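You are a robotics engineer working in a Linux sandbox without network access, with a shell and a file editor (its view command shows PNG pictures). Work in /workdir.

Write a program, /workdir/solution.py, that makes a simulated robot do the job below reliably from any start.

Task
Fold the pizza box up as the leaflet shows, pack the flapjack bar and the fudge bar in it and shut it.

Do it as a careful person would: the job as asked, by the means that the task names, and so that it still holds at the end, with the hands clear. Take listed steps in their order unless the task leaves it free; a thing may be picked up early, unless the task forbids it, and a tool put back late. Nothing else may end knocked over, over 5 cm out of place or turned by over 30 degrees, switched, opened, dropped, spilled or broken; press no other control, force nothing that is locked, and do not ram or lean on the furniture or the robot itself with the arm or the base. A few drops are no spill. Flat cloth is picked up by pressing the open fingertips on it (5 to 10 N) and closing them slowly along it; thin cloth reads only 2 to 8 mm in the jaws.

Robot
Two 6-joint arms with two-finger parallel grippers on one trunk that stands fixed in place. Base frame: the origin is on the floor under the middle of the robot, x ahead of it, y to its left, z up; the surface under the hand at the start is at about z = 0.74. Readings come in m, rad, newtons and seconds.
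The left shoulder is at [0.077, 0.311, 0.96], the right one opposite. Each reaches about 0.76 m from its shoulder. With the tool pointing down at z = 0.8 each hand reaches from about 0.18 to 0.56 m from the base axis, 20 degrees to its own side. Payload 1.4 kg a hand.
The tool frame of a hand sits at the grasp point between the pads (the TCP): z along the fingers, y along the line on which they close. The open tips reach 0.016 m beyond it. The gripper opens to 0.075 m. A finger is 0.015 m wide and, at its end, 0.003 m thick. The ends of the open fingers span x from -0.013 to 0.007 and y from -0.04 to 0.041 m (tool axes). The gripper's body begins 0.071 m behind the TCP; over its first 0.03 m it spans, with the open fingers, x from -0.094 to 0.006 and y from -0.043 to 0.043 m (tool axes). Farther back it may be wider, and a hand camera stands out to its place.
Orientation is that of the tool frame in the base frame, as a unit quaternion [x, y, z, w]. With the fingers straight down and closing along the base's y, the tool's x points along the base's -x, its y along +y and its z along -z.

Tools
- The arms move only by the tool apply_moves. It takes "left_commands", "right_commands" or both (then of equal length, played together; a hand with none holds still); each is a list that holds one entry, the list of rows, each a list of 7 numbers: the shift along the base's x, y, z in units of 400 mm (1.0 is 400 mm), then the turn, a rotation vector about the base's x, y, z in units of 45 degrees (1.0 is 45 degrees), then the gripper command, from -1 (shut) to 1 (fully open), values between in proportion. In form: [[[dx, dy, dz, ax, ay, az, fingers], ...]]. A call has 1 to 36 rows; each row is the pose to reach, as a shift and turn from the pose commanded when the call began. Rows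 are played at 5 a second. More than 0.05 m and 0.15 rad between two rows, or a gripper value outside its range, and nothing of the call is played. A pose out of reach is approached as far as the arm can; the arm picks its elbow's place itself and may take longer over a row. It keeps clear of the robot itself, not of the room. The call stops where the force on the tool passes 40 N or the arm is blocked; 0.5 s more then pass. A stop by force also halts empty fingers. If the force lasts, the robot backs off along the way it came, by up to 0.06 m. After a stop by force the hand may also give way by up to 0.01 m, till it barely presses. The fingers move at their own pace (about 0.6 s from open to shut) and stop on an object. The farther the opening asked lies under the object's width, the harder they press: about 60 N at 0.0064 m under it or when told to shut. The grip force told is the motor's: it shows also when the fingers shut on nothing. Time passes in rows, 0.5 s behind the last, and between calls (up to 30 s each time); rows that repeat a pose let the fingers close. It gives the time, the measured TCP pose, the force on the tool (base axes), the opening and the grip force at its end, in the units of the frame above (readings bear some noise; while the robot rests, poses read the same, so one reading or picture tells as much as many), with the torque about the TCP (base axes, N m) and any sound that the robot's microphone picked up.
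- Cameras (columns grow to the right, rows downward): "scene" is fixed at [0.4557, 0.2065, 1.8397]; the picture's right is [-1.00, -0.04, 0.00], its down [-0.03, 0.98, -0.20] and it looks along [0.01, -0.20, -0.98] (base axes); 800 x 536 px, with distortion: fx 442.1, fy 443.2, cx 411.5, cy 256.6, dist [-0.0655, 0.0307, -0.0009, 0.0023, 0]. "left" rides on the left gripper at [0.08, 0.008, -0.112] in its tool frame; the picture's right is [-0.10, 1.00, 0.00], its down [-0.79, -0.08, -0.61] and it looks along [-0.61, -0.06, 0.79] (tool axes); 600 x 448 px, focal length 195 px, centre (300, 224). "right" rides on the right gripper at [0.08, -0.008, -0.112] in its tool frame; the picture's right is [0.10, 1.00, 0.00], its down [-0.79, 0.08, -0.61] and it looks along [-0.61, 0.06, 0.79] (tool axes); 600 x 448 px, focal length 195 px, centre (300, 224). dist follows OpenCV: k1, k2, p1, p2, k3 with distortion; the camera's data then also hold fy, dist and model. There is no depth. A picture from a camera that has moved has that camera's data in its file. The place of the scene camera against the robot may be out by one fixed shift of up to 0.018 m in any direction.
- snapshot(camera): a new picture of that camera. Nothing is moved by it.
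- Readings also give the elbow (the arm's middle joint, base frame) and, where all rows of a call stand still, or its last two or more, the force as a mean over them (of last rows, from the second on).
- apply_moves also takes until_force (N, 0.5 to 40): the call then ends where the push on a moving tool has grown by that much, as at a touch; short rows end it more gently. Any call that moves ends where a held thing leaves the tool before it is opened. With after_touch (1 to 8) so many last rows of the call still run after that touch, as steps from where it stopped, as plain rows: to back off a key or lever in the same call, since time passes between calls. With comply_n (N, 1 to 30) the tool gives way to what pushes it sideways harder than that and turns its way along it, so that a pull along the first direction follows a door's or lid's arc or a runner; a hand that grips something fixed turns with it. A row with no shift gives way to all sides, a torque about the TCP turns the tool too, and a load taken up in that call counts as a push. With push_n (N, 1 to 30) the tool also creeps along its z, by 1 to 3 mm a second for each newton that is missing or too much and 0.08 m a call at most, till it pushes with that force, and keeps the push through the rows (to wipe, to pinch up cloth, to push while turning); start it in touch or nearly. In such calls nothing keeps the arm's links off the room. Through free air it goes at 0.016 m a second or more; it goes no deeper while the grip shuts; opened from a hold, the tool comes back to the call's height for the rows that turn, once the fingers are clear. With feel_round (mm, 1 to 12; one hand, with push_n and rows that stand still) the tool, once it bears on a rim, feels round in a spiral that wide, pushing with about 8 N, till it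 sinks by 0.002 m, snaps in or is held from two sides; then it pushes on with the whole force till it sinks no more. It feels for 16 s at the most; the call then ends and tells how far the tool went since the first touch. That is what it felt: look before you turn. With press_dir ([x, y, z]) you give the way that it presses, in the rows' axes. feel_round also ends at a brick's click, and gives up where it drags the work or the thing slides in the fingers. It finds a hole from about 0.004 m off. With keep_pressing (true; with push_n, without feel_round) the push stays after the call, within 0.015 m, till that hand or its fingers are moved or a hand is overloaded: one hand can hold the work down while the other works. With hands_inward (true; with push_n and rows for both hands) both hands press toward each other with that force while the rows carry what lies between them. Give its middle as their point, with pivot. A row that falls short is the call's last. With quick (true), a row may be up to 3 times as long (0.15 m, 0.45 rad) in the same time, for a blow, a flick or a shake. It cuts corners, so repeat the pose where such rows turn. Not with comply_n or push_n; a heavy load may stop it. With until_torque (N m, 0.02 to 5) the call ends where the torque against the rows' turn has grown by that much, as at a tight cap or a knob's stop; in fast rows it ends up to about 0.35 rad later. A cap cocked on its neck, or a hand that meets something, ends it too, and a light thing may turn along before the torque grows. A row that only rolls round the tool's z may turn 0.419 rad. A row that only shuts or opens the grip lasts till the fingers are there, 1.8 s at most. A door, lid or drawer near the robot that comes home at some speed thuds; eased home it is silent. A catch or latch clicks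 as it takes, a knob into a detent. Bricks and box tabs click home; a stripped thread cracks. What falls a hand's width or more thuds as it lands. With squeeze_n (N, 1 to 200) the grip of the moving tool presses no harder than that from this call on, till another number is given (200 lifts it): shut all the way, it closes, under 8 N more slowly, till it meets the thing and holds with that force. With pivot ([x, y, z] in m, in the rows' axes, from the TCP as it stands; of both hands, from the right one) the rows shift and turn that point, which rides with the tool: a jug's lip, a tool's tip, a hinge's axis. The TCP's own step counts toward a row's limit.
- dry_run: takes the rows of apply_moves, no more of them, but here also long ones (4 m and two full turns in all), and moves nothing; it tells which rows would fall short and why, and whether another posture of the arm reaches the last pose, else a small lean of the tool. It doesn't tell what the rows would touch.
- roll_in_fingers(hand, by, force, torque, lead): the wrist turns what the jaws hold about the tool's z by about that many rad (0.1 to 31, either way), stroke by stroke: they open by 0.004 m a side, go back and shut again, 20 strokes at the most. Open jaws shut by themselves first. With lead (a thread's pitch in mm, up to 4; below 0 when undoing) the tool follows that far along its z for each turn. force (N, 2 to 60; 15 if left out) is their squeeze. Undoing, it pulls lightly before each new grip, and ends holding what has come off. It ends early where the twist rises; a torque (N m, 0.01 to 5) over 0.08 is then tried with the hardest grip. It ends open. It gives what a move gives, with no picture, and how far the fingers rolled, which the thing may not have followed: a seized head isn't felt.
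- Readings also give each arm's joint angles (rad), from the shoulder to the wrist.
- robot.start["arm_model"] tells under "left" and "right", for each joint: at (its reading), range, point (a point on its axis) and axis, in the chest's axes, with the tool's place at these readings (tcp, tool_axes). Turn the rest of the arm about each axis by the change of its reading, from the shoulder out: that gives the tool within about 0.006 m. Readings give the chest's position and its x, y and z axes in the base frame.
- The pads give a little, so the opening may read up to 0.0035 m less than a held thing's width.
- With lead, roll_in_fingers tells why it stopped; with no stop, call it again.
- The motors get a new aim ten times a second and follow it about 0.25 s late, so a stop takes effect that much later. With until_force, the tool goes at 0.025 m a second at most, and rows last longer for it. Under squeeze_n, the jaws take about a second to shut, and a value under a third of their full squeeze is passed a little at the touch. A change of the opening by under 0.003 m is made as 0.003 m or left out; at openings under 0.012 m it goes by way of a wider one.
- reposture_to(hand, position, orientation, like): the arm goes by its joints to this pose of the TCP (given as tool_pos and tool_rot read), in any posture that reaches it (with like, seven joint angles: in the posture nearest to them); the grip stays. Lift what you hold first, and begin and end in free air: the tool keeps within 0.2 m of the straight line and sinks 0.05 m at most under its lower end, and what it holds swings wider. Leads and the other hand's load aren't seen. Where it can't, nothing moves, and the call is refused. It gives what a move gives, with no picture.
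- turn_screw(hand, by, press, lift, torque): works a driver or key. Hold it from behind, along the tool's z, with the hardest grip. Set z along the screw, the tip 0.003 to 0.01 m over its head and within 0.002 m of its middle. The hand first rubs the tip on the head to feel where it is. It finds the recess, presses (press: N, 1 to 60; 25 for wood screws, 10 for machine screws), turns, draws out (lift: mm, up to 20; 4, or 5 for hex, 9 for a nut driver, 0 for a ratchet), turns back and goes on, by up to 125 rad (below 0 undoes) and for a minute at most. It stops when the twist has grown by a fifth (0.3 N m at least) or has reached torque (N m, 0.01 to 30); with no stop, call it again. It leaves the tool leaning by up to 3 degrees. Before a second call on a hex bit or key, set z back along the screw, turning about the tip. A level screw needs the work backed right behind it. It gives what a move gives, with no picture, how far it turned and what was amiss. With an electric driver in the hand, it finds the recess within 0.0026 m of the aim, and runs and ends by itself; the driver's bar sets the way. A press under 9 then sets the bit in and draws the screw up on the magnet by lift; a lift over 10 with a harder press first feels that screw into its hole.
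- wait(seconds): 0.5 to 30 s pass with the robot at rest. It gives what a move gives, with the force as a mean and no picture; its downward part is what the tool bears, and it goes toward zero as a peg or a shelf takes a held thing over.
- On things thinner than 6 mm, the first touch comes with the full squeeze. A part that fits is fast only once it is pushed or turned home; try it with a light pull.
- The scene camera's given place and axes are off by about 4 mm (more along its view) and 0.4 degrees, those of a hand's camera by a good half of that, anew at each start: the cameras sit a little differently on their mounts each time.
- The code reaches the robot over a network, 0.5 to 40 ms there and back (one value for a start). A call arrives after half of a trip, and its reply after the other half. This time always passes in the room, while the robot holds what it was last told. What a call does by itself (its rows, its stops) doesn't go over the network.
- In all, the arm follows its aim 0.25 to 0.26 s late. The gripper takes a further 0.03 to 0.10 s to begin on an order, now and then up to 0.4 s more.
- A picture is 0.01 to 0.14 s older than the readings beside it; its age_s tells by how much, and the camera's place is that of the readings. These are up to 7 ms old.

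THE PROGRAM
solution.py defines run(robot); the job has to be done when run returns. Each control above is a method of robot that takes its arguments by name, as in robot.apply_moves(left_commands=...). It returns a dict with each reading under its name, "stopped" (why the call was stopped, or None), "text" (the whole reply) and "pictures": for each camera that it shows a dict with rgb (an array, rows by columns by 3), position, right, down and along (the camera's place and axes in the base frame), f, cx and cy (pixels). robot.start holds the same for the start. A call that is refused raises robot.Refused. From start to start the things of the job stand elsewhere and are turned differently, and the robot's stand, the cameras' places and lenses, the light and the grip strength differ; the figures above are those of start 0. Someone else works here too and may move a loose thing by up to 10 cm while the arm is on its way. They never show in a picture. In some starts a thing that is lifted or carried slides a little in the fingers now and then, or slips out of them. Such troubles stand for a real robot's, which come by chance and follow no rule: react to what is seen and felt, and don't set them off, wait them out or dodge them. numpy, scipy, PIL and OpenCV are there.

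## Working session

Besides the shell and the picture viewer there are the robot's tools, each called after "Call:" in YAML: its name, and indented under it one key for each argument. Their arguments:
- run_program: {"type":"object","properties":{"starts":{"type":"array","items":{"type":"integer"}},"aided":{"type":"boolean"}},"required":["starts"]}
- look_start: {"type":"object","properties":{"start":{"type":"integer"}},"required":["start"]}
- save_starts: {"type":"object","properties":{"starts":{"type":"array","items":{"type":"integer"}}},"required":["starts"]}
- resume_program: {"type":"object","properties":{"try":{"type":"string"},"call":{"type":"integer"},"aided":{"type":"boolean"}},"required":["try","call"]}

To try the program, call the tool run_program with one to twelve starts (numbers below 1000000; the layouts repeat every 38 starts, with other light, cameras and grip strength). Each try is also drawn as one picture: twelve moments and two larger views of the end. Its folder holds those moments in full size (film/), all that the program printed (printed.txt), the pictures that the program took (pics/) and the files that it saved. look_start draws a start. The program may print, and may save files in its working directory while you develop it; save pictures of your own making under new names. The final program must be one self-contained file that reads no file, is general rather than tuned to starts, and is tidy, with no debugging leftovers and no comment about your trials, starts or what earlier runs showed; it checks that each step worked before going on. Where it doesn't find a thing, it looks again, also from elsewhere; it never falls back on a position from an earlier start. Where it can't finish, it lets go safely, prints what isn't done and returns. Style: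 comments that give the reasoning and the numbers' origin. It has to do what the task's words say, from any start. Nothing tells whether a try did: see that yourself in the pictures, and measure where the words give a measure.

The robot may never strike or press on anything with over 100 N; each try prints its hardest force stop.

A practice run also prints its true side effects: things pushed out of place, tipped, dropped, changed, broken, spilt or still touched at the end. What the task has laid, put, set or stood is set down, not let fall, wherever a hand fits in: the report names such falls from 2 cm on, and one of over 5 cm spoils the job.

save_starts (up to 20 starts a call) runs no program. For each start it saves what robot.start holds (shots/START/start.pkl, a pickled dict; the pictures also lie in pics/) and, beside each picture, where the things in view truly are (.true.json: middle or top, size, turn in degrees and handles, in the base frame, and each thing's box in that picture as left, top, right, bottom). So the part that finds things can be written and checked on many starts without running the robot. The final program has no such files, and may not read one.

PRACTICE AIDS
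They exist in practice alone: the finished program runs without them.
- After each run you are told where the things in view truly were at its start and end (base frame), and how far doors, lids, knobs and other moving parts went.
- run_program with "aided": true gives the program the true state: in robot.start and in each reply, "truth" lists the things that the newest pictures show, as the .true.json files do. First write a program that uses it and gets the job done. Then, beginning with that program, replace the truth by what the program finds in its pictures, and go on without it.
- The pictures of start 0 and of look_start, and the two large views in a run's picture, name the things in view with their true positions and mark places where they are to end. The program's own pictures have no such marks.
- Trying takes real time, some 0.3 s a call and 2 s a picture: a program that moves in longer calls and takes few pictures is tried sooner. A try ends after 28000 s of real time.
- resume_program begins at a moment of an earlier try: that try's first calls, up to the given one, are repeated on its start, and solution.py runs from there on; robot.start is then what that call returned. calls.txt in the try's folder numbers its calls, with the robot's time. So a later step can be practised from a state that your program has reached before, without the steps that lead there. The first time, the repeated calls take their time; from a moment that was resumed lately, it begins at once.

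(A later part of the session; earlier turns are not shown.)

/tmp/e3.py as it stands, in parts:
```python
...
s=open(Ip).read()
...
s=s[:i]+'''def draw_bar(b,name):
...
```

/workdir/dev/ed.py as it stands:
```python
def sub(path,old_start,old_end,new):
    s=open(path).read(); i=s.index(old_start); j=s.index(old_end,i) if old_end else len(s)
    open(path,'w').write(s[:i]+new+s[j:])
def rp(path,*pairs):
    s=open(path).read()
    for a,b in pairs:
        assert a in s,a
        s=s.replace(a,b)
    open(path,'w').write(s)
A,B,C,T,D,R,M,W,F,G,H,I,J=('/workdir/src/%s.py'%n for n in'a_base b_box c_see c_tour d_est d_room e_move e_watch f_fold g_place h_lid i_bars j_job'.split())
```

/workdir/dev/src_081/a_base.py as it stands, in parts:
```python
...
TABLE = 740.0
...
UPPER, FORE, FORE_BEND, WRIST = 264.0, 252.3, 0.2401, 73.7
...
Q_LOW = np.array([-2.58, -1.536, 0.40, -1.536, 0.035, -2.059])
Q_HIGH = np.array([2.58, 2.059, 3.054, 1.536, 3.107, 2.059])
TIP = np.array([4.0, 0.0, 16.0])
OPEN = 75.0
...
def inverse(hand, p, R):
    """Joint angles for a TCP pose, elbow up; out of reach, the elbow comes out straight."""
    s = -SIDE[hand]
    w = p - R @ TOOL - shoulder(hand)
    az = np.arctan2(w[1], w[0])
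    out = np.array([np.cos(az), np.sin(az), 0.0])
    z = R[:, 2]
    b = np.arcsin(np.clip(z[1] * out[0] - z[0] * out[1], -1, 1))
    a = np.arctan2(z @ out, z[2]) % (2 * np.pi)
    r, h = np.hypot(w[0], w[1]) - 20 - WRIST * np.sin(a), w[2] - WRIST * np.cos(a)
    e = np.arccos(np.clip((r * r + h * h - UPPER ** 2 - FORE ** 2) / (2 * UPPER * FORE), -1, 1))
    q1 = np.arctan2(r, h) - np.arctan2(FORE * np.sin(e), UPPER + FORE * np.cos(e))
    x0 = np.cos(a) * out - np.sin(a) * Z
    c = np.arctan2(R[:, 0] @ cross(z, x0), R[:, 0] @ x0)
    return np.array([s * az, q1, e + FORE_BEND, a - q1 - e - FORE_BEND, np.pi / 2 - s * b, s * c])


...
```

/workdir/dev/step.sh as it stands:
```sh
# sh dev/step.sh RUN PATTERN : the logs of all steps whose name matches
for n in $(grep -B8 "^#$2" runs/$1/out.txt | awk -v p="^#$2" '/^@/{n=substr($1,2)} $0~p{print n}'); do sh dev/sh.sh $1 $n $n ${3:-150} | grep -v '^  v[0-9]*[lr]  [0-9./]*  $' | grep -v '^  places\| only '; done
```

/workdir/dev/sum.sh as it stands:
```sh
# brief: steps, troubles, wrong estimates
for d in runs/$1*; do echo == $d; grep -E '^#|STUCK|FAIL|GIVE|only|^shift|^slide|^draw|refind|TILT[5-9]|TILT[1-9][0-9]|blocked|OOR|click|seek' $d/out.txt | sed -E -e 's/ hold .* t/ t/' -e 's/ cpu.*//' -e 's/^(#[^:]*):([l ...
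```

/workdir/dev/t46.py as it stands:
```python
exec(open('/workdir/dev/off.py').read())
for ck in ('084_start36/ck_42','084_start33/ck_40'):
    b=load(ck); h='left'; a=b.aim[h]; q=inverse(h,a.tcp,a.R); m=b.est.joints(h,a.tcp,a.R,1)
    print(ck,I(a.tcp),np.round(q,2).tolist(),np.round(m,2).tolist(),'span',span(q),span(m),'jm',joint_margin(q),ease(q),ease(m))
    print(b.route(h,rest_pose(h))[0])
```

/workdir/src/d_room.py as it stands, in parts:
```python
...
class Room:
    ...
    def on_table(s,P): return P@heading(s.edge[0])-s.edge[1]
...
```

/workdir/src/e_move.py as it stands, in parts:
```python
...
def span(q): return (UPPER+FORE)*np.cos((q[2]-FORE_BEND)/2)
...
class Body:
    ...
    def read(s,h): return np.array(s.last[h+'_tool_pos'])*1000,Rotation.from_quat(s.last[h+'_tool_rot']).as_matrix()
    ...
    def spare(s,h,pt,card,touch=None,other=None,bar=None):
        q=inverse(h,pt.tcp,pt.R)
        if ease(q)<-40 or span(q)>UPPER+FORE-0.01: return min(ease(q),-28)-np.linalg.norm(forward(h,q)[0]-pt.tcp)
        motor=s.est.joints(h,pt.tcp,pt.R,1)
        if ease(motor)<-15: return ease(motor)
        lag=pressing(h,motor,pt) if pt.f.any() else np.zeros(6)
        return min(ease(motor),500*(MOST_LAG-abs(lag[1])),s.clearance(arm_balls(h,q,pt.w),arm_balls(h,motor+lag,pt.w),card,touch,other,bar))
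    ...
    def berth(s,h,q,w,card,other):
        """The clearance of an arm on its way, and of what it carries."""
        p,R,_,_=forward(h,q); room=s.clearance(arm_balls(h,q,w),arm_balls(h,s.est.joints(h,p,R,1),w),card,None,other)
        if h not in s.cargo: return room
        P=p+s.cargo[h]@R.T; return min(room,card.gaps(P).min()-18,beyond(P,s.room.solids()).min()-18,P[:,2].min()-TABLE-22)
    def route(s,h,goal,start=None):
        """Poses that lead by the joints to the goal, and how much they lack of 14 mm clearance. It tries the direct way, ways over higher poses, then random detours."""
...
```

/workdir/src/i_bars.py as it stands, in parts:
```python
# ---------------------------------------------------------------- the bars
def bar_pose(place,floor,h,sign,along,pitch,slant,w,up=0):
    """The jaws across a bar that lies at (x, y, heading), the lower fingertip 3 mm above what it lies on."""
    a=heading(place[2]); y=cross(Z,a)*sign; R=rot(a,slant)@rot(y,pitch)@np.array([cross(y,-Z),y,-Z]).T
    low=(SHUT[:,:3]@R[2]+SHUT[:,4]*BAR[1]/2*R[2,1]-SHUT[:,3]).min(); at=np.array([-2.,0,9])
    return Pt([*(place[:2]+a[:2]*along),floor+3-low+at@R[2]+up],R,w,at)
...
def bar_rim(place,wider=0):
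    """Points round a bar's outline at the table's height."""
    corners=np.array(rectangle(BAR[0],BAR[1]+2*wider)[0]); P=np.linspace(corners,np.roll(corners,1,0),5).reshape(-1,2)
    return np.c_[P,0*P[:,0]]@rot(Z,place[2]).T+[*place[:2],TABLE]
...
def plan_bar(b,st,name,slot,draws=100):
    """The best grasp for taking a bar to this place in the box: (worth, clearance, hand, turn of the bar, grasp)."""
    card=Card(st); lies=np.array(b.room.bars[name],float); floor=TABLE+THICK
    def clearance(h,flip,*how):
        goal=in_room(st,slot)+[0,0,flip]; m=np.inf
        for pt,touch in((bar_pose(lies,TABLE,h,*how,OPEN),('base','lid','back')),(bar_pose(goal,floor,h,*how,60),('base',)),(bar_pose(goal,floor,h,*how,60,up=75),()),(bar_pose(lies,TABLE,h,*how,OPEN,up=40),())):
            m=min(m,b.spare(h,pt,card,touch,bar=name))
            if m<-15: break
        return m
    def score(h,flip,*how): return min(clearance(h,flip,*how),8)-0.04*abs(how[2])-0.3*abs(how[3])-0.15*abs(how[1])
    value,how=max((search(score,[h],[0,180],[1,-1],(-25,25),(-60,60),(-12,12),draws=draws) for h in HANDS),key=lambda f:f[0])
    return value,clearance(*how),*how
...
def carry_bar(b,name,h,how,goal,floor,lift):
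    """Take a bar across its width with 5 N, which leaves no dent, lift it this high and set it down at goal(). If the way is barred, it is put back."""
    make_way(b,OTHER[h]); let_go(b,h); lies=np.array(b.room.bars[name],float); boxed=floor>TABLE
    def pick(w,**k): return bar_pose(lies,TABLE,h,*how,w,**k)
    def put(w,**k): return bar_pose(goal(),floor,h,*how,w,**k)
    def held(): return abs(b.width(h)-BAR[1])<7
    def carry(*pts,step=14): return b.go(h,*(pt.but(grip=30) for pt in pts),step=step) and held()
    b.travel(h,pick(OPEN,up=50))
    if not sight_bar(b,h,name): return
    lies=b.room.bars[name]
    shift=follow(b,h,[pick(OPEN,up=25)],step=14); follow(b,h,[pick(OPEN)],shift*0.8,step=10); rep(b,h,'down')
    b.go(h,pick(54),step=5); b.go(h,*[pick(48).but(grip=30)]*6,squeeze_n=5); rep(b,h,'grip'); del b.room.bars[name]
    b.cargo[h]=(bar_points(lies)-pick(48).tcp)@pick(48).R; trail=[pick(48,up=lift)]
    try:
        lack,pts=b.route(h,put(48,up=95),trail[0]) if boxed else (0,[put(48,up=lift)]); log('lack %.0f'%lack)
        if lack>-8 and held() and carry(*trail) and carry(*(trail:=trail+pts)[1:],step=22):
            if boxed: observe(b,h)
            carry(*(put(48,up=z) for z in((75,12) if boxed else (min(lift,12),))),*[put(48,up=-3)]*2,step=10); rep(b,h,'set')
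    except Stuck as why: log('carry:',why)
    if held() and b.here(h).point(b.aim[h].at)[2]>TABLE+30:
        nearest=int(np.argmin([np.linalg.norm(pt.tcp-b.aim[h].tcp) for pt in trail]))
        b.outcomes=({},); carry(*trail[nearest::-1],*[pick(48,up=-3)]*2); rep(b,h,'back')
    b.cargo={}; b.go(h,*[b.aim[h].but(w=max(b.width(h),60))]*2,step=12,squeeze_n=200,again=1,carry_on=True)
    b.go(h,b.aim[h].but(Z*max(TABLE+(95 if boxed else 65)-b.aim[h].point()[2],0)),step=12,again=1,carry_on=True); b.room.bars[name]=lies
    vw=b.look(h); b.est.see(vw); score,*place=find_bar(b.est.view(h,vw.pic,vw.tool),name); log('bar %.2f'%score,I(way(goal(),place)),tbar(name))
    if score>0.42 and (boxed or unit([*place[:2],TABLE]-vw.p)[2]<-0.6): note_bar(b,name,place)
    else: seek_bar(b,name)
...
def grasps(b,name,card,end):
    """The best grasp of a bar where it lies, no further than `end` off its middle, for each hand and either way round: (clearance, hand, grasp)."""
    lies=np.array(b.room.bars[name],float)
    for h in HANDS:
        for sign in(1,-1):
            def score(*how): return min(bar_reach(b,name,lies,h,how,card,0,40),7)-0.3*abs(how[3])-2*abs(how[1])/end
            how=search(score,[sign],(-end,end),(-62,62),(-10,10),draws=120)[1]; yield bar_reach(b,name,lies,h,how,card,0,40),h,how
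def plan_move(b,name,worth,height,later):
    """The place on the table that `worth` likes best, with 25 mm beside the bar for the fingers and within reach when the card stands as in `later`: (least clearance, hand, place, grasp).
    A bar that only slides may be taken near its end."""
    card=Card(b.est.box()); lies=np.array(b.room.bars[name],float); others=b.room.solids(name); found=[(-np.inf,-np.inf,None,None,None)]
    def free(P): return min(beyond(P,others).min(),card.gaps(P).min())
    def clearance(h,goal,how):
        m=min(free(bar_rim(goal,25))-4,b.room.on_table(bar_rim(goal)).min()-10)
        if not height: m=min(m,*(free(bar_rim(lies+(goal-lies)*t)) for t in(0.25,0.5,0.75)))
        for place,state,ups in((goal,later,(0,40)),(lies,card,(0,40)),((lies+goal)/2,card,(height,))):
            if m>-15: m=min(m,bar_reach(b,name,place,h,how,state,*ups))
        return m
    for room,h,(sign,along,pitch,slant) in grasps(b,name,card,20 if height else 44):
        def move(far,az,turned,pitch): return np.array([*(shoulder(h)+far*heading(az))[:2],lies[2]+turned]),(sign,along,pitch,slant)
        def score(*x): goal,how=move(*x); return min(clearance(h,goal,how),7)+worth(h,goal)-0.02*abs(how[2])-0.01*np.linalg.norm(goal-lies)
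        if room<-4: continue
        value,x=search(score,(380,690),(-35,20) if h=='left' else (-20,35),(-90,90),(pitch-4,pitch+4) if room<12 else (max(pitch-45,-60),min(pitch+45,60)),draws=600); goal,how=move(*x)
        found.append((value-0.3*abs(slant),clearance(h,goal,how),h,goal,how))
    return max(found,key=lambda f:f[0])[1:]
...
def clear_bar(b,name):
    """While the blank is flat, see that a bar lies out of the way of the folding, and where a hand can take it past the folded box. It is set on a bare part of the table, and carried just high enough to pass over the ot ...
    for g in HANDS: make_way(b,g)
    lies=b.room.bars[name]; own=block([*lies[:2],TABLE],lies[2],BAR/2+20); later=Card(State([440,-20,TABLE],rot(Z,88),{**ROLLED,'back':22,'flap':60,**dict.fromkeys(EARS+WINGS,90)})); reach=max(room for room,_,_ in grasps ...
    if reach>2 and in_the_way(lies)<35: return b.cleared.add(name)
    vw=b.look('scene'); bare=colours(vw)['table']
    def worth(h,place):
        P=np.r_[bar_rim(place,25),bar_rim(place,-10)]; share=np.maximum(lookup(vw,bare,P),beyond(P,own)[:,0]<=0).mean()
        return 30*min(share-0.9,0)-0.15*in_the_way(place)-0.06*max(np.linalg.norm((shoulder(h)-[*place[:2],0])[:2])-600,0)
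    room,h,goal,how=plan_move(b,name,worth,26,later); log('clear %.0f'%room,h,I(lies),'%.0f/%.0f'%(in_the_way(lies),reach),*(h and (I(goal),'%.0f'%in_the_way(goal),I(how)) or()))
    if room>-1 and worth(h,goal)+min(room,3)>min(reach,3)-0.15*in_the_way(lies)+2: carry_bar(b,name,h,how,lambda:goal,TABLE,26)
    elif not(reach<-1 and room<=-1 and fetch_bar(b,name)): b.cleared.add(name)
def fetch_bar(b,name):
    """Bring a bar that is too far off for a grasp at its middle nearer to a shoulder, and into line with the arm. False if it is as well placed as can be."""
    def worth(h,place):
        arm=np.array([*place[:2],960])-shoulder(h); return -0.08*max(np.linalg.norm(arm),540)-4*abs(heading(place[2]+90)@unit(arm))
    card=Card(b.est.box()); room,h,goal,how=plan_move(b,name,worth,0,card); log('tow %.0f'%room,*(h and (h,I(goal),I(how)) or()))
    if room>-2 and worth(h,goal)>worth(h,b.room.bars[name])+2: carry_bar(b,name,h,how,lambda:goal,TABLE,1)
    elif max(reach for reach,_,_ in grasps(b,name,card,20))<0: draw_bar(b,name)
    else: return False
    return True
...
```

View /workdir/view/a.jpg

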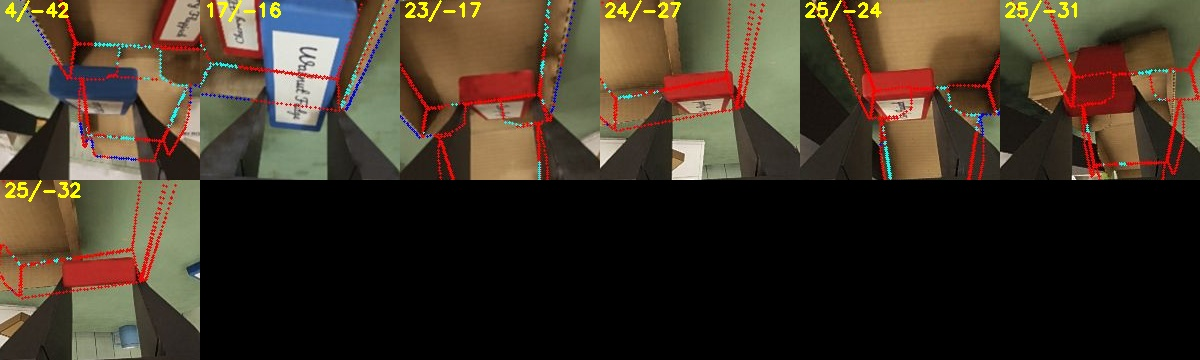

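```bash
cd /workdir; cat > /tmp/e1.py <<'E'
exec(open('/workdir/dev/ed.py').read())
rp(A,('''out of reach, the elbow comes out straight."""''','''out of reach, the arm points at it with the elbow as straight as it goes."""'''),
 ('''(2 * UPPER * FORE), -1, 1))''','''(2 * UPPER * FORE), -1, np.cos(STRAIGHT - FORE_BEND)))'''),
 ('''TIP = np.array([4.0''','''STRAIGHT = Q_LOW[2] + 0.025
TIP = np.array([4.0'''))
rp(M,("span(q)>UPPER+FORE-0.01","q[2]<STRAIGHT+1e-6"),
 ("P[:,2].min()-TABLE-22)","P[:,2].min()-TABLE-22,s.room.on_table(P).min()+8)"))
rp(I,("[1,-1],(-25,25),(-60,60)","[1,-1],(-BALANCED,BALANCED),(-60,60)"),
 ("def bar_pose(","BALANCED=8\ndef bar_pose("),
 ("b.route(h,put(48,up=95),trail[0]) if boxed else","b.route(h,put(48,up=95 if boxed else lift),trail[0]) if lift>1 else"),
 ("grasps(b,name,card,20 if height else 44)","grasps(b,name,card,BALANCED if height else 44)"),
 ("grasps(b,name,later,20)","grasps(b,name,later,BALANCED)"),
 ("grasps(b,name,card,20))<0","grasps(b,name,card,BALANCED))<0"),
 ("on_table(bar_rim(goal)).min()-10)","on_table(bar_rim(goal)).min()-20)"),
 ("plan_move(b,name,worth,26,later)","plan_move(b,name,worth,30,later)"),("lambda:goal,TABLE,26)","lambda:goal,TABLE,30)"),
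 (" It is set on a bare part of the table, and carried just high enough to pass over the other one."," It is set on a bare part of the table."))
E
python3 /tmp/e1.py; python3 dev/t46.py; for k in 35 36 20 21 28 30 32 34 37 0; do sh dev/sum.sh 084_start$k 200 | sed 's/#clear away the [a-z]* 0 t[0-9]*;//g' | cut -c1-2300; done
```

```text
084_start36/ck_42 662,239,841 [0.03, 1.27, 0.42, 1.1, 1.08, -1.02] [0.04, 1.26, 0.42, 1.05, 1.09, -0.99] span 514.0951623720215 514.0951623720215 jm 0.024999999999999967 -24.190324744042982 -24.190324744042982
7.49999999999999
084_start33/ck_40 661,233,840 [0.24, 1.29, 0.42, 0.98, 2.23, 0.78] [0.25, 1.22, 0.56, 0.87, 2.24, 0.85] span 514.0951623720215 509.8024084862849 jm 0.024999999999999967 -24.190324744042982 -15.604816972569779
7.49999999999999
== runs/084_start35
pinch side- only -18;slide 505,-212,78 -> 470,-185,78 14 right -64,1,2,-1,-4;#pinch side- 1r t98; !! row 11 (right hand): the arm was blocked (hand on s ; !! row 10 (right hand): the arm was blocked (hand on s ;OOR right posture; !! row 11 (right hand): the arm was blocked (hand on s ; !! row 12 (right hand): the arm was blocked (hand on s ;OOR right posture;pinch side- only -17;slide 521,-188,80 -> 455,-140,80 14 right -66,0,0,-2,-6;STUCK no clear way for the right arm;pinch side+ only -19;slide 521,-188,80 -> 455,-140,80 14 right -64,-1,4,-2,6;STUCK the box has moved;#pinch side- -16l t163;STUCK there is no room for it;pinch side+ only -18;slide 495,-191,82 -> 455,-35,82 14 right -64,-1,0,-1,-4;#pinch side- 2r t178; !! row 33 (right hand): the arm was blocked|ose is now ;#pinch side+ 5r t236;#crease side+ 14l t296;#crease side- 14r t329;#turn bear+ 6r t363;#turn bear- 8r t398;#turn fear+ 11l t429;#turn fear- 8l t467;pinch inner only 3;shift 470,-64,78 -> 425,-65,82;#pinch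 inner 12l t524;OOR left joint 4;STUCK an arm cannot follow its way;#pinch inner 6l t606;#true side+ 14r t642;#true side- 10r t662;pinch inner only 0;shift 469,-96,87 -> 425,-80,82;#pinch inner 9l t716;#true side+ 15r t740;#pinch inner 7l t764;#true side- 12r t785;roll the front only 2;shift 440,-102,86 -> 425,-185,82;roll the front only 6;#roll the front 6l t858;3x OOR right posture;OOR right joint 4;#roll the front 9l t1035;click, click;pinch wing+ only -26;shift 426,-159,81 -> 515,40,60;#pinch wing+ 12r t1121; catch r -231,99,-3 e -4,3,-1 F -1,3,24 w32/0 | back=-3 lid=-6 B498,34,58 TILT16; catch r -254,119,-22 e -26,20,-21 F 2,0,0 w37/0 | B354,63,83 TILT20;15x OOR right body;STUCK an arm cannot follow its way;pinch wing+ only -91;shift 354,65,83 -> 515,55,60;#pinch wing+ 13r t1240;#pinch wing- 13r t1298;#crease wing+ 14l t1338;#crease wing- 11r t1365;#crease wing- 15r t1395;pinch flap only -1;shift 510,55,59 -> 455,-5,90;#pinch flap 12r t1447;#raise the back 5r t1489;#pack the flapjack 0 t1528;#pack the fudge 0 t1561;
The box is folded, packed and shut.
== runs/084_start36
seek fudge 0.51 644,236,116 true 656,239,748,117,0;pinch side- only -8;slide 254,-118,43 -> 320,-110,43 12 right -64,1,-19,18,-53;#pinch side- 8r t139;pinch side+ only -9;shift 288,-114,44 -> 410,-50,60;#pinch side+ 12r t217;#crease side+ 12l t268;#crease side- 15r t307;#crease side- 15r t344;turn bear+ only -1;shift 413,-61,58 -> 440,-50,45;#crease side+ 15l t428;turn bear+ only 3;#turn bear+ 3r t467;#turn bear- 7r t541;#turn fear+ 12l t569;turn fear- only -6;shift 438,-48,45 -> 410,-50,60;#turn fear- 9l t644;#pinch inner 10l t696;#true side+ 14l t752;#turn fear- 14l t782;#true side- 14r t812;roll the front only 4;shift 408,-56,60 -> 410,-80,45;#true side+ 15l t872;#roll the front 8l t901;OOR right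 posture;#roll the front 8l t1009;#roll the front 9l t1085;#roll the front 11l t1153;#roll the front 13l t1223;click, click;pinch wing+ only -15;shift 345,-115,53 -> 545,40,45;#pinch wing+ 12r t1310;#pinch wing- 13r t1369;#crease wing+ 15l t1415;#crease wing- 15r t1442;pinch flap only -6;shift 540,39,45 -> 440,55,82;#crease wing- 14r t1498;#pinch flap 11r t1524;#raise the back 4r t1570;#pack the flapjack 0 t1609;#pack the fudge 0 t1639;#pack the fudge 0 t1654;STUCK no clear way for the left arm;#pack the fudge 0 t1658;STUCK no clear way for the left arm;#pack the fudge 0 t1662;STUCK no hand can take the fudge bar to the box;#pack the fudge 0 t1666;STUCK no hand can take the fudge bar to the box;GIVE UP pack the fudge;
Not done: pack the fudge, and what follows it.
== runs/084_start20
#pinch side- 13r t91;pinch side+ only -15;shift 348,-173,84 -> 410,-65,75;#pinch side+ 10r t151;#crease side+ 12l t194;#crease side- 14r t225;#crease side- 14r t259;turn bear+ only 3;shift 414,-74,75 -> 410,-65,90;#turn bear+ 10r t342;#turn bear- 10r t377;#turn fear+ 7l t405;#turn fear- 11l t446;#pinch inner 11l t474;pinch inner only 3;shift 451,-96,98 -> 425,-80,82;#pinch inner 10l t588;#true side+ 14r t608;#true side- 11r t637;roll the front only 2;shift 431,-99,86 -> 395,-80,60;OOR right other arm;#roll the front 8l t716;click, click;pinch wing+ only -16;shift 393,-71,61 -> 485,40,60;#pinch wing+ 13r t840;#pinch wing- 13r t900;#crease wing+ 14l t940;#crease wing- 14r t968;pinch flap only 0;shift 492,31,62 -> 440,-20,90;#pinch flap 12r t1017;#crease wing+ 11l t1061;#raise the back 12r t1088;#pack the flapjack 0 t1131;#pack the flapjack 0 t1154;#pack the fudge 0 t1178;#shut the lid 13r t1199;#check the lid 0 t1258;
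The box is folded, packed and shut.
== runs/084_start21
draw 1 left 7,26,140,7,58,-23,-107;seek fudge 0.58 604,92,14 true 607,90,748,-164,0;seek fudge 0.58 680,308,154 true 683,307,748,156,0;#pinch side+ 13r t97;#pinch side- 13r t139;#crease side+ 15l t186;#crease side- 15r t220;turn bear+ only 2;shift 395,-80,34 -> 440,-50,38;#crease side+ 15l t311;#turn bear+ 7r t341;#crease side- 15r t395;#turn bear- 8r t430;#turn fear+ 12l t460;turn fear- only -5;shift 436,-47,38 -> 410,-80,68;#turn fear- 9l t539;#pinch inner 11l t578;#true side+ 12l t679;#true side- 11r t703;#pinch inner 10l t727;#true side- 14r t750;roll the front only 4;shift 420,-82,71 -> 380,-95,52;#true side+ 13l t818;#turn fear- 13l t838;#true side- 14r t877;#roll the front 12l t898;click, click;pinch wing+ only -15;shift 385,-90,53 -> 530,-5,45;#pinch wing+ 7r t993;#pinch wing- 13r t1037;#crease wing+ 15l t1085;#crease wing- 13r t1112;pinch flap only -11;shift 521,-1,45 -> 440,-5,90;#pinch flap 12r t1160;#raise the back 7r t1202;#pack the flapjack 0 t1243;#pack the flapjack 0 t1257;#pack the fudge 0 t1278;#shut the lid 13r t1300;#check the lid 0 t1360;
The box is folded, packed and shut.
== runs/084_start28
draw 3 right 7,-29,60,0,47,-15,-76;seek fudge 0.50 620,-152,116 true 623,-152,748,113,0;draw -3 right 7,-17,60,0,47,9,-18;2x seek fudge 0.40 568,-160,104 true 571,-162,748,106,0;seek fudge 0.41 568,-160,104 true 571,-162,748,106,0;seek fudge 0.59 568,-160,106 true 571,-162,748,106,0;#pinch side- 13r t163;pinch side+ only 3;shift 353,-244,61 -> 410,-125,68;#pinch side+ 10r t233;#crease side+ 12l t288;#crease side+ 13l t320;#crease side- 14r t351;#crease side- 14r t388;turn bear+ only 4;#turn bear+ 4l t420;6x OOR left other arm;STUCK an arm cannot follow its way;3x OOR left other arm;#turn bear- 10r t519;#turn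 fear+ 11l t554;#turn fear- 9l t593;pinch inner only 2;shift 414,-128,66 -> 425,-80,68;#pinch inner 8l t641;#true side+ 14l t671;#true side- 13r t697;#roll the front 6l t721;click, click;pinch wing+ only -16;shift 417,-87,68 -> 485,40,60;#pinch wing+ 13r t816;#pinch wing- 13r t875;#crease wing+ 14l t930;#crease wing- 13r t958;pinch flap only -4;shift 482,39,62 -> 440,-35,90;#pinch flap 12r t1010;#raise the back 10r t1050;#pack the flapjack 0 t1089;#pack the fudge 0 t1120;#shut the lid 13r t1154;#check the lid 0 t1213;
The box is folded, packed and shut.
== runs/084_start30
#pinch side+ 13r t85;pinch side- only -13;shift 335,-221,24 -> 410,-80,52;#pinch side- 13r t155;#crease side+ 15l t210;#crease side- 14r t244;#crease side- 14r t277;turn bear+ only 1;shift 395,-69,53 -> 410,-35,30;#turn bear+ 7r t356;#turn bear- 8r t403;#turn fear+ 12l t430;turn fear- only -5;shift 408,-35,31 -> 395,-5,68;#turn fear- 7l t512;#pinch inner 9l t555;#true side+ 15l t589;#true side- 12l t612;roll the front only 5;shift 398,-13,68 -> 380,-95,52;#roll the front 11l t695;click, click;pinch wing+ only -15;shift 379,-96,53 -> 485,40,60;#true bear- 12r t779;#true bear- 12r t820;#pinch wing+ 12r t844;#pinch wing- 13r t902;#crease wing+ 15l t951;#crease wing- 10r t978;pinch flap only -4;shift 482,45,60 -> 425,55,82;#pinch flap 11r t1024;#raise the back 5r t1066;#pack the flapjack 0 t1104;#pack the fudge 0 t1132;#shut the lid 13r t1152;#check the lid 0 t1206;
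The box is folded, packed and shut.
== runs/084_start32
#pinch side+ 13r t64;#pinch side- 12r t109;#crease side+ 15l t151;#crease side- 14r t183; v21r FAIL 0.48/56 side-=82 fear-=-1 bear-=-1 ERR fear-:-21~14 bear-:-21~14;STUCK the box is not as expected;refind 0.72 388,-108,14 {'side-': (np.float64(67.06097909579914), 105), 'fear-': (-50, 8), 'bear-': (-50, 8)};turn bear+ only 5;#turn bear+ 5l t254;turn bear- only 2;shift 392,-107,14 -> 425,-50,68;#turn bear- 9r t376;#turn fear+ 12l t417;turn fear- only -2;shift 424,-51,66 -> 410,-80,75;#turn fear- 8l t502;#pinch inner 12l t535;#pinch inner 7l t630;#true side+ 13l t643;OOR left other arm;#true side- 12r t670;#true side- 12r t701;roll the front only 2;shift 436,-99,80 -> 425,-125,60;#roll the front 7l t748;click, click;#true bear- 10r t825;#true bear- 10r t859;pinch wing+ only -17;shift 428,-122,61 -> 530,-5,45;#pinch wing+ 12r t911;#pinch wing- 13r t969;#crease wing+ 15l t1025;#crease wing- 14r t1053;pinch flap only -11;shift 522,1,44 -> 455,-35,82;#crease wing- 11r t1105;#crease wing- 9r t1131;#pinch flap 12r t1162;#raise the back 5r t1213;#pack the flapjack 0 t1252;#pack the fudge 0 t1289;#shut the lid 13r t1311;#check the lid 0 t1372;
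The box is folded, packed and shut.
== runs/084_start34
seek flapjack 0.78 636,196,174 true 638,194,748,171,0;seek fudge 0.64 692,-112,48 true 693,-115,748,45,0;pinch side- only -1;slide 267,-171,61 -> 320,-170,61 12 right -66,0,-15,-12,29;#pinch side- 12r t126;pinch side+ only -17;shift 290,-170,62 -> 410,-95,68;#pinch side+ 11r t179;#crease side+ 12r t218;5x OOR right other arm;STUCK an arm cannot follow its way;#crease side- 15r t278;turn bear+ only 1;#turn bear+ 1r t317;#turn bear- 5r t386;#turn fear+ 11l t411;#turn fear- 9l t454;#pinch inner 6l t486;#true side+ 14r t576;7x OOR right other arm;STUCK an arm cannot follow its way;#true side- 11r t611;#turn fear- 14l t639;#true side- 11r t684;#roll the front 6l t708;click, click;pinch wing+ only -17;shift 421,-111,69 -> 560,-20,38;#pinch wing+ 11r t820;#pinch wing- 13r t858;#crease wing+ 13l t911;#crease wing- 14r t939;pinch flap only -10;shift 550,-21,37 -> 440,-5,82;#pinch flap 12r t996;#true bear- 10r t1036;#raise the back 6r t1070;#pack the flapjack 0 t1123;#pack the flapjack 0 t1145;#pack the flapjack 0 t1158;#pack the fudge 0 t1179;#shut the lid 13r t1208;#check the lid 0 t1272;
The box is folded, packed and shut.
== runs/084_start37
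#pinch side- 12r t88;#pinch side+ 11r t139;#crease side+ 14l t180;#crease side- 13r t211;#crease side- 12r t243;turn bear+ only 3;shift 474,-186,52 -> 410,-95,98;#turn bear+ 11r t324;#turn bear- 8r t360;#turn fear+ 7l t383;#turn fear- 11l t422;#pinch inner 11r t457;#true side+ 11r t481;#true side- 13r t506;#turn fear- 14l t530;#true side- 13r t576;roll the front only 2;#roll the front 2l t603;click, click;pinch wing+ only -18;shift 412,-94,96 -> 485,40,60;#pinch wing+ 12r t727;#pinch wing- 13r t780;#crease wing+ 12l t820;#crease wing- 13r t848;#crease wing- 11r t876;pinch flap only -3;shift 489,41,61 -> 440,-5,90;#pinch flap 12r t924;#raise the back 10r t966;#pack the flapjack 0 t1005;#pack the fudge 0 t1035;#shut the lid 13r t1056;#check the lid 0 t1112;
The box is folded, packed and shut.
== runs/084_start0
seek flapjack 0.56 644,108,138 true 645,110,748,138,0;#pinch side- 13r t80;#pinch side+ 11r t138;#crease side+ 15l t179;#crease side+ 14l t212;#crease side- 13r t247; v26r FAIL 0.49/80 side-=83 fear-=-1 bear-=-1 ERR fear-:-21~14 bear-:-21~14;STUCK the box is not as expected;refind 0.93 432,-144,53 {'side-': (np.float64(68.51651182558031), 105), 'fear-': (-50, 8), 'bear-': (-50, 8)};#turn bear+ 6l t309;2x OOR left other arm;#turn bear- 6r t361;#turn fear+ 12l t403;turn fear- only -2;shift 431,-145,53 -> 380,-110,68;#turn fear- 9l t494;#pinch inner 10l t527;#pinch inner 5r t618;#true side+ 15l t640;#true side+ 15l t662;#true side- 14r t671;#roll the front 11l t693;click, click;pinch wing+ only -16;shift 399,-139,70 -> 485,55,60;#pinch wing+ 11r t794;#pinch wing- 13r t842;#crease wing+ 10l t919;#crease wing- 15r t946;pinch flap only -7;shift 481,55,60 -> 425,10,90;#pinch flap 12r t997;#raise the back 5r t1039;#pack the flapjack 0 t1082;#pack the fudge 0 t1109;#shut the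 lid 13r t1132;#check the lid 0 t1190;
The box is folded, packed and shut.
```

```bash
cd /workdir; grep -c BALANCED src/i_bars.py; grep -n STRAIGHT src/*.py | cut -c1-150; sh dev/step.sh 084_start36 roll 170 | grep -v 'head pan' | head -120
```

```text
5
src/a_base.py:61:STRAIGHT = Q_LOW[2] + 0.025
src/a_base.py:103:    e = np.arccos(np.clip((r * r + h * h - UPPER ** 2 - FORE ** 2) / (2 * UPPER * FORE), -1, np.cos(STRAIGHT - FORE_BEND)))
src/e_move.py:51:        if ease(q)<-40 or q[2]<STRAIGHT+1e-6: return min(ease(q),-28)-np.linalg.norm(forward(h,q)[0]-pt.tcp)
@26 900.8
#roll the front 8:l,1,45,-25,-40 hold -17,-26,0,20,12,-11 t901 cpu233
  v80l  0.73/110  ERR inner:16~3
    80 l 154,43,44 e -1,-2,-6 F 3,4,-1 w0/43 | front=17 top=12 inner=50
    115 l 113,42,79 e -6,-3,3 F 4,-3,0 w19/0 | front=57 inner=47 side+=81
    140 l 86,42,81 e -4,-2,3 F 4,-6,2 w50/0 | front=75 inner=51 fear+=86 fear-=87
    158 l 57,43,77 e 1,-2,-1 F 3,-5,1 w61/0 | front=91 top=13 inner=53 fear+=93 fear-=95
    168 l 63,44,73 e 0,-1,4 F -1,1,4 w61/1 | front=89 inner=57 fear+=90 fear-=90
    183 l 65,43,59 e 1,-1,-1 F 0,0,7 w55/1 | front=84 top=16 inner=84 fear+=88
    205 l 60,44,53 e -2,-1,7 F 0,1,9 w40/2 | front=91 top=12 inner=90 fear+=96 fear-=92
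    down l 89,40,27 e -5,-8,10 F 3,0,14 w36/7 | top=19 inner=115 side+=84 fear+=90 fear-=90
    hard l 92,41,27 e -2,-6,9 F 0,-1,8 w10/45 | top=50 inner=124 side+=87 side-=87
    eased l 86,40,25 e -1,-4,14 F 0,8,16 w8/54 | top=56 inner=123
press 5 88,-43,52,7,22,-47
  v81r  0.94/106 top=58 ERR top:82~2 inner:97~2
    15 r 66,-46,24 e -20,-3,-31 F 1,-2,11 w2/0 | inner=121
    loose l 85,47,3 e -2,1,-9 F -1,-1,5 w14/1 | top=54
    15 r 81,-48,52 e -5,-4,-3 F 4,-2,3 w2/1 | top=60 inner=119
    30 r 78,-48,47 e -8,-4,-8 F -2,3,12 w3/3 | top=65 inner=115
    loose l 87,47,3 e 0,0,-8 F 2,-2,3 w14/0 | top=69 inner=111
    15 r 68,-51,45 e -12,-6,-10 F 1,0,1 w2/0 | inner=112
    30 r 54,-53,25 e -26,-9,-29 F 0,1,9 w2/0 | top=67
    loose l 86,47,3 e -1,0,-8 F 0,0,3 w14/0 | top=65
    15 r 75,-50,47 e -10,-6,-8 F 0,0,2 w2/0 | inner=115
    30 r 59,-54,25 e -25,-9,-30 F 4,-1,9 w2/0
    loose l 85,48,3 e -2,2,-9 F 0,1,3 w14/0 | top=62
  v82l  0.66/136 front=52 top=38 inner=71 side+=82 side-=84 fear+=81 fear-=85 B400,-86,47 ERR top:17~4
  v83l  0.85/113  ERR front:57~2 top:20~4
  v84l  0.83/112  ERR top:20~4
@27 1009.2
#roll the front 8:l,1,45,-19,-40 hold -9,21,0,20,4,-71 t1009 cpu241
  v85r  0.90/212  ERR top:24~3
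    hold r -16,23,-3 e -6,5,-5 F -1,2,22 w0/37
  v86l  0.75/122  ERR top:24~3
    upright l 98,45,34 e 6,0,-6 F 4,-4,-1 w69/2 | front=79 top=36 inner=67 fear+=88 fear-=88
    205 l 64,49,37 e 2,4,-9 F 1,-8,3 w55/16 | front=68 top=17 inner=90 fear+=86 fear-=86
    down l 87,52,0 e -2,12,-17 F 3,-5,9 w48/15 | front=84 top=22 inner=102 side+=87 side-=87 fear+=89 fear-=89
    up l 89,51,3 e -2,9,-15 F 3,-9,-4 w48/16
    hard l 80,53,3 e -11,10,-15 F -2,0,-5 w46/49 | top=4 inner=119
    down l 87,55,-2 e -2,14,-19 F 5,-4,16 w46/19 | top=14 inner=111
    up l 89,53,2 e -2,10,-15 F 4,-8,-3 w46/20
    hard l 80,54,3 e -11,11,-15 F -1,1,-4 w45/49 | top=3 inner=121
    down l 86,57,-4 e -3,16,-21 F 5,0,22 w46/21 | top=12 inner=113
    up l 90,55,2 e -1,12,-15 F 3,-5,-4 w46/20
    hard l 80,55,3 e -11,12,-15 F 0,3,-4 w45/49 | top=3 inner=122
  v87l  0.70/133 front=52 top=17 inner=72 side+=82 side-=84 fear+=81 fear-=85 B384,-96,50 
@28 1084.7
#roll the front 9:l,1,43,-20,-40 hold -26,7,0,20,3,-52 t1085 cpu249
    hold r -34,7,-2 e -7,2,-4 F -2,1,20 w0/41
    upright l 96,41,38 e 3,-1,-2 F 4,-4,-2 w69/1 | front=84 side+=80 fear+=88 fear-=89
    205 l 61,42,47 e -1,0,1 F 0,-4,5 w54/16 | front=73 top=8 inner=96 fear-=86
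    down l 87,50,0 e -6,7,-17 F 3,-1,8 w47/16 | front=83 top=13 inner=109 side+=87 side-=87 fear-=89
    up l 89,49,9 e -4,7,-9 F 0,-2,-6 w47/17 | back=2 TILT2
    hard l 86,49,10 e -7,6,-8 F -1,-3,-3 w46/49 | top=-0 inner=122 B388,-89,49 TILT2
    down l 94,61,-1 e 1,18,-19 F 5,0,15 w46/16 | top=10 inner=114 back=0 B383,-84,51
    up l 90,55,4 e -3,12,-13 F 2,3,1 w46/17 | B381,-92,50 TILT1
    hard l 81,54,5 e -12,11,-13 F -2,-2,-2 w45/55 | top=-1 inner=123 TILT1
    down l 90,65,-2 e -3,21,-20 F 3,2,21 w46/19 | top=7 inner=117 B379,-85,51
    up l 89,59,4 e -4,16,-13 F 1,2,0 w46/18 | B378,-91,50 TILT1
    hard l 79,58,4 e -14,15,-13 F -1,0,-1 w45/49 | top=-1 inner=124 TILT1
  v94l  0.66/125 front=52 top=12 inner=73 side+=82 side-=84 fear+=81 fear-=85 B360,-108,52 
@29 1152.9
#roll the front 11:l,1,45,-20,-40 hold -28,23,0,9,9,-64 t1153 cpu257
    hold r -37,23,-2 e -10,2,-5 F -1,0,20 w0/41
    upright l 96,45,39 e 3,0,-1 F 3,-3,-2 w69/1 | front=82 side+=80 fear+=88 fear-=88
    205 l 61,46,46 e -1,1,0 F -2,6,5 w54/17 | front=72 top=6 inner=101 side+=82 fear+=86 fear-=86
    down l 87,50,1 e -7,5,-16 F 2,-2,4 w45/14 | front=84 top=18 inner=112 side+=88 side-=88 fear+=89 fear-=89
    up l 89,49,3 e -4,4,-14 F 1,2,-3 w44/16 | top=15 inner=114
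    hard l 80,50,4 e -13,5,-14 F -5,-8,-8 w42/50 | top=2 inner=127
    down l 88,54,0 e -5,9,-18 F 1,2,8 w43/20 | top=9 inner=121
    up l 90,52,4 e -3,7,-14 F 3,2,-5 w43/20
    hard l 81,52,4 e -12,7,-14 F -4,-4,-6 w42/49 | top=1 inner=129
    down l 88,55,-2 e -6,10,-19 F 2,4,17 w44/20 | top=8 inner=121
    up l 91,53,3 e -3,8,-14 F 2,2,-4 w44/21
    hard l 81,52,4 e -12,8,-14 F -4,-6,-7 w42/50 | top=1 inner=128
  v99l  0.63/127 front=52 top=13 inner=76 side+=82 side-=84 fear+=81 fear-=85 B346,-122,53 
@30 1222.8
#roll the front 13:l,1,45,-21,-40 hold -41,-36,0,15,5,-4 t1223 cpu267
    hold r -48,-32,-1 e -6,5,-3 F 1,1,20 w0/40
    upright l 94,46,40 e 1,1,0 F 3,1,-2 w69/1 | front=85 side+=80 fear+=88 fear-=89
    205 l 59,47,49 e -3,2,3 F 0,0,12 w54/16 | front=76 top=8 inner=99 side+=82 fear+=87 fear-=87
    down l 88,53,1 e -8,9,-16 F 3,3,2 w42/16 | front=85 top=23 inner=112 side+=89 side-=89 fear+=89 fear-=89
    up l 90,51,9 e -4,6,-9 F 0,0,-4 w42/17 | back=2 TILT2
    hard l 89,52,9 e -6,8,-8 F -2,-4,-3 w39/53 | front=87 top=7 inner=130 B349,-113,53 TILT2
    down l 100,65,0 e 4,22,-17 F 7,3,13 w40/17 | top=20 inner=119 back=0 B345,-105,54
    up l 94,60,6 e 0,16,-12 F 1,-2,-2 w40/16 | B342,-113,54 TILT1
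    hard l 93,53,9 e -1,9,-8 F -2,-6,-4 w8/36 | front=90 top=58 inner=121 B343,-121,53 TILT1
    eased l 88,56,2 e -1,11,-9 F 2,1,7 w9/8
press 9 88,-57,52,14,24,-36
  v104r  0.85/102 top=60 inner=119 ERR top:82~2 inner:97~2
    15 r 84,-59,50 e -3,1,-4 F 1,-1,16 w2/1
    30 r 79,-58,41 e -8,1,-13 F 1,-1,28 w3/6 | top=80 inner=101
  v105l  0.83/139 top=78 
```

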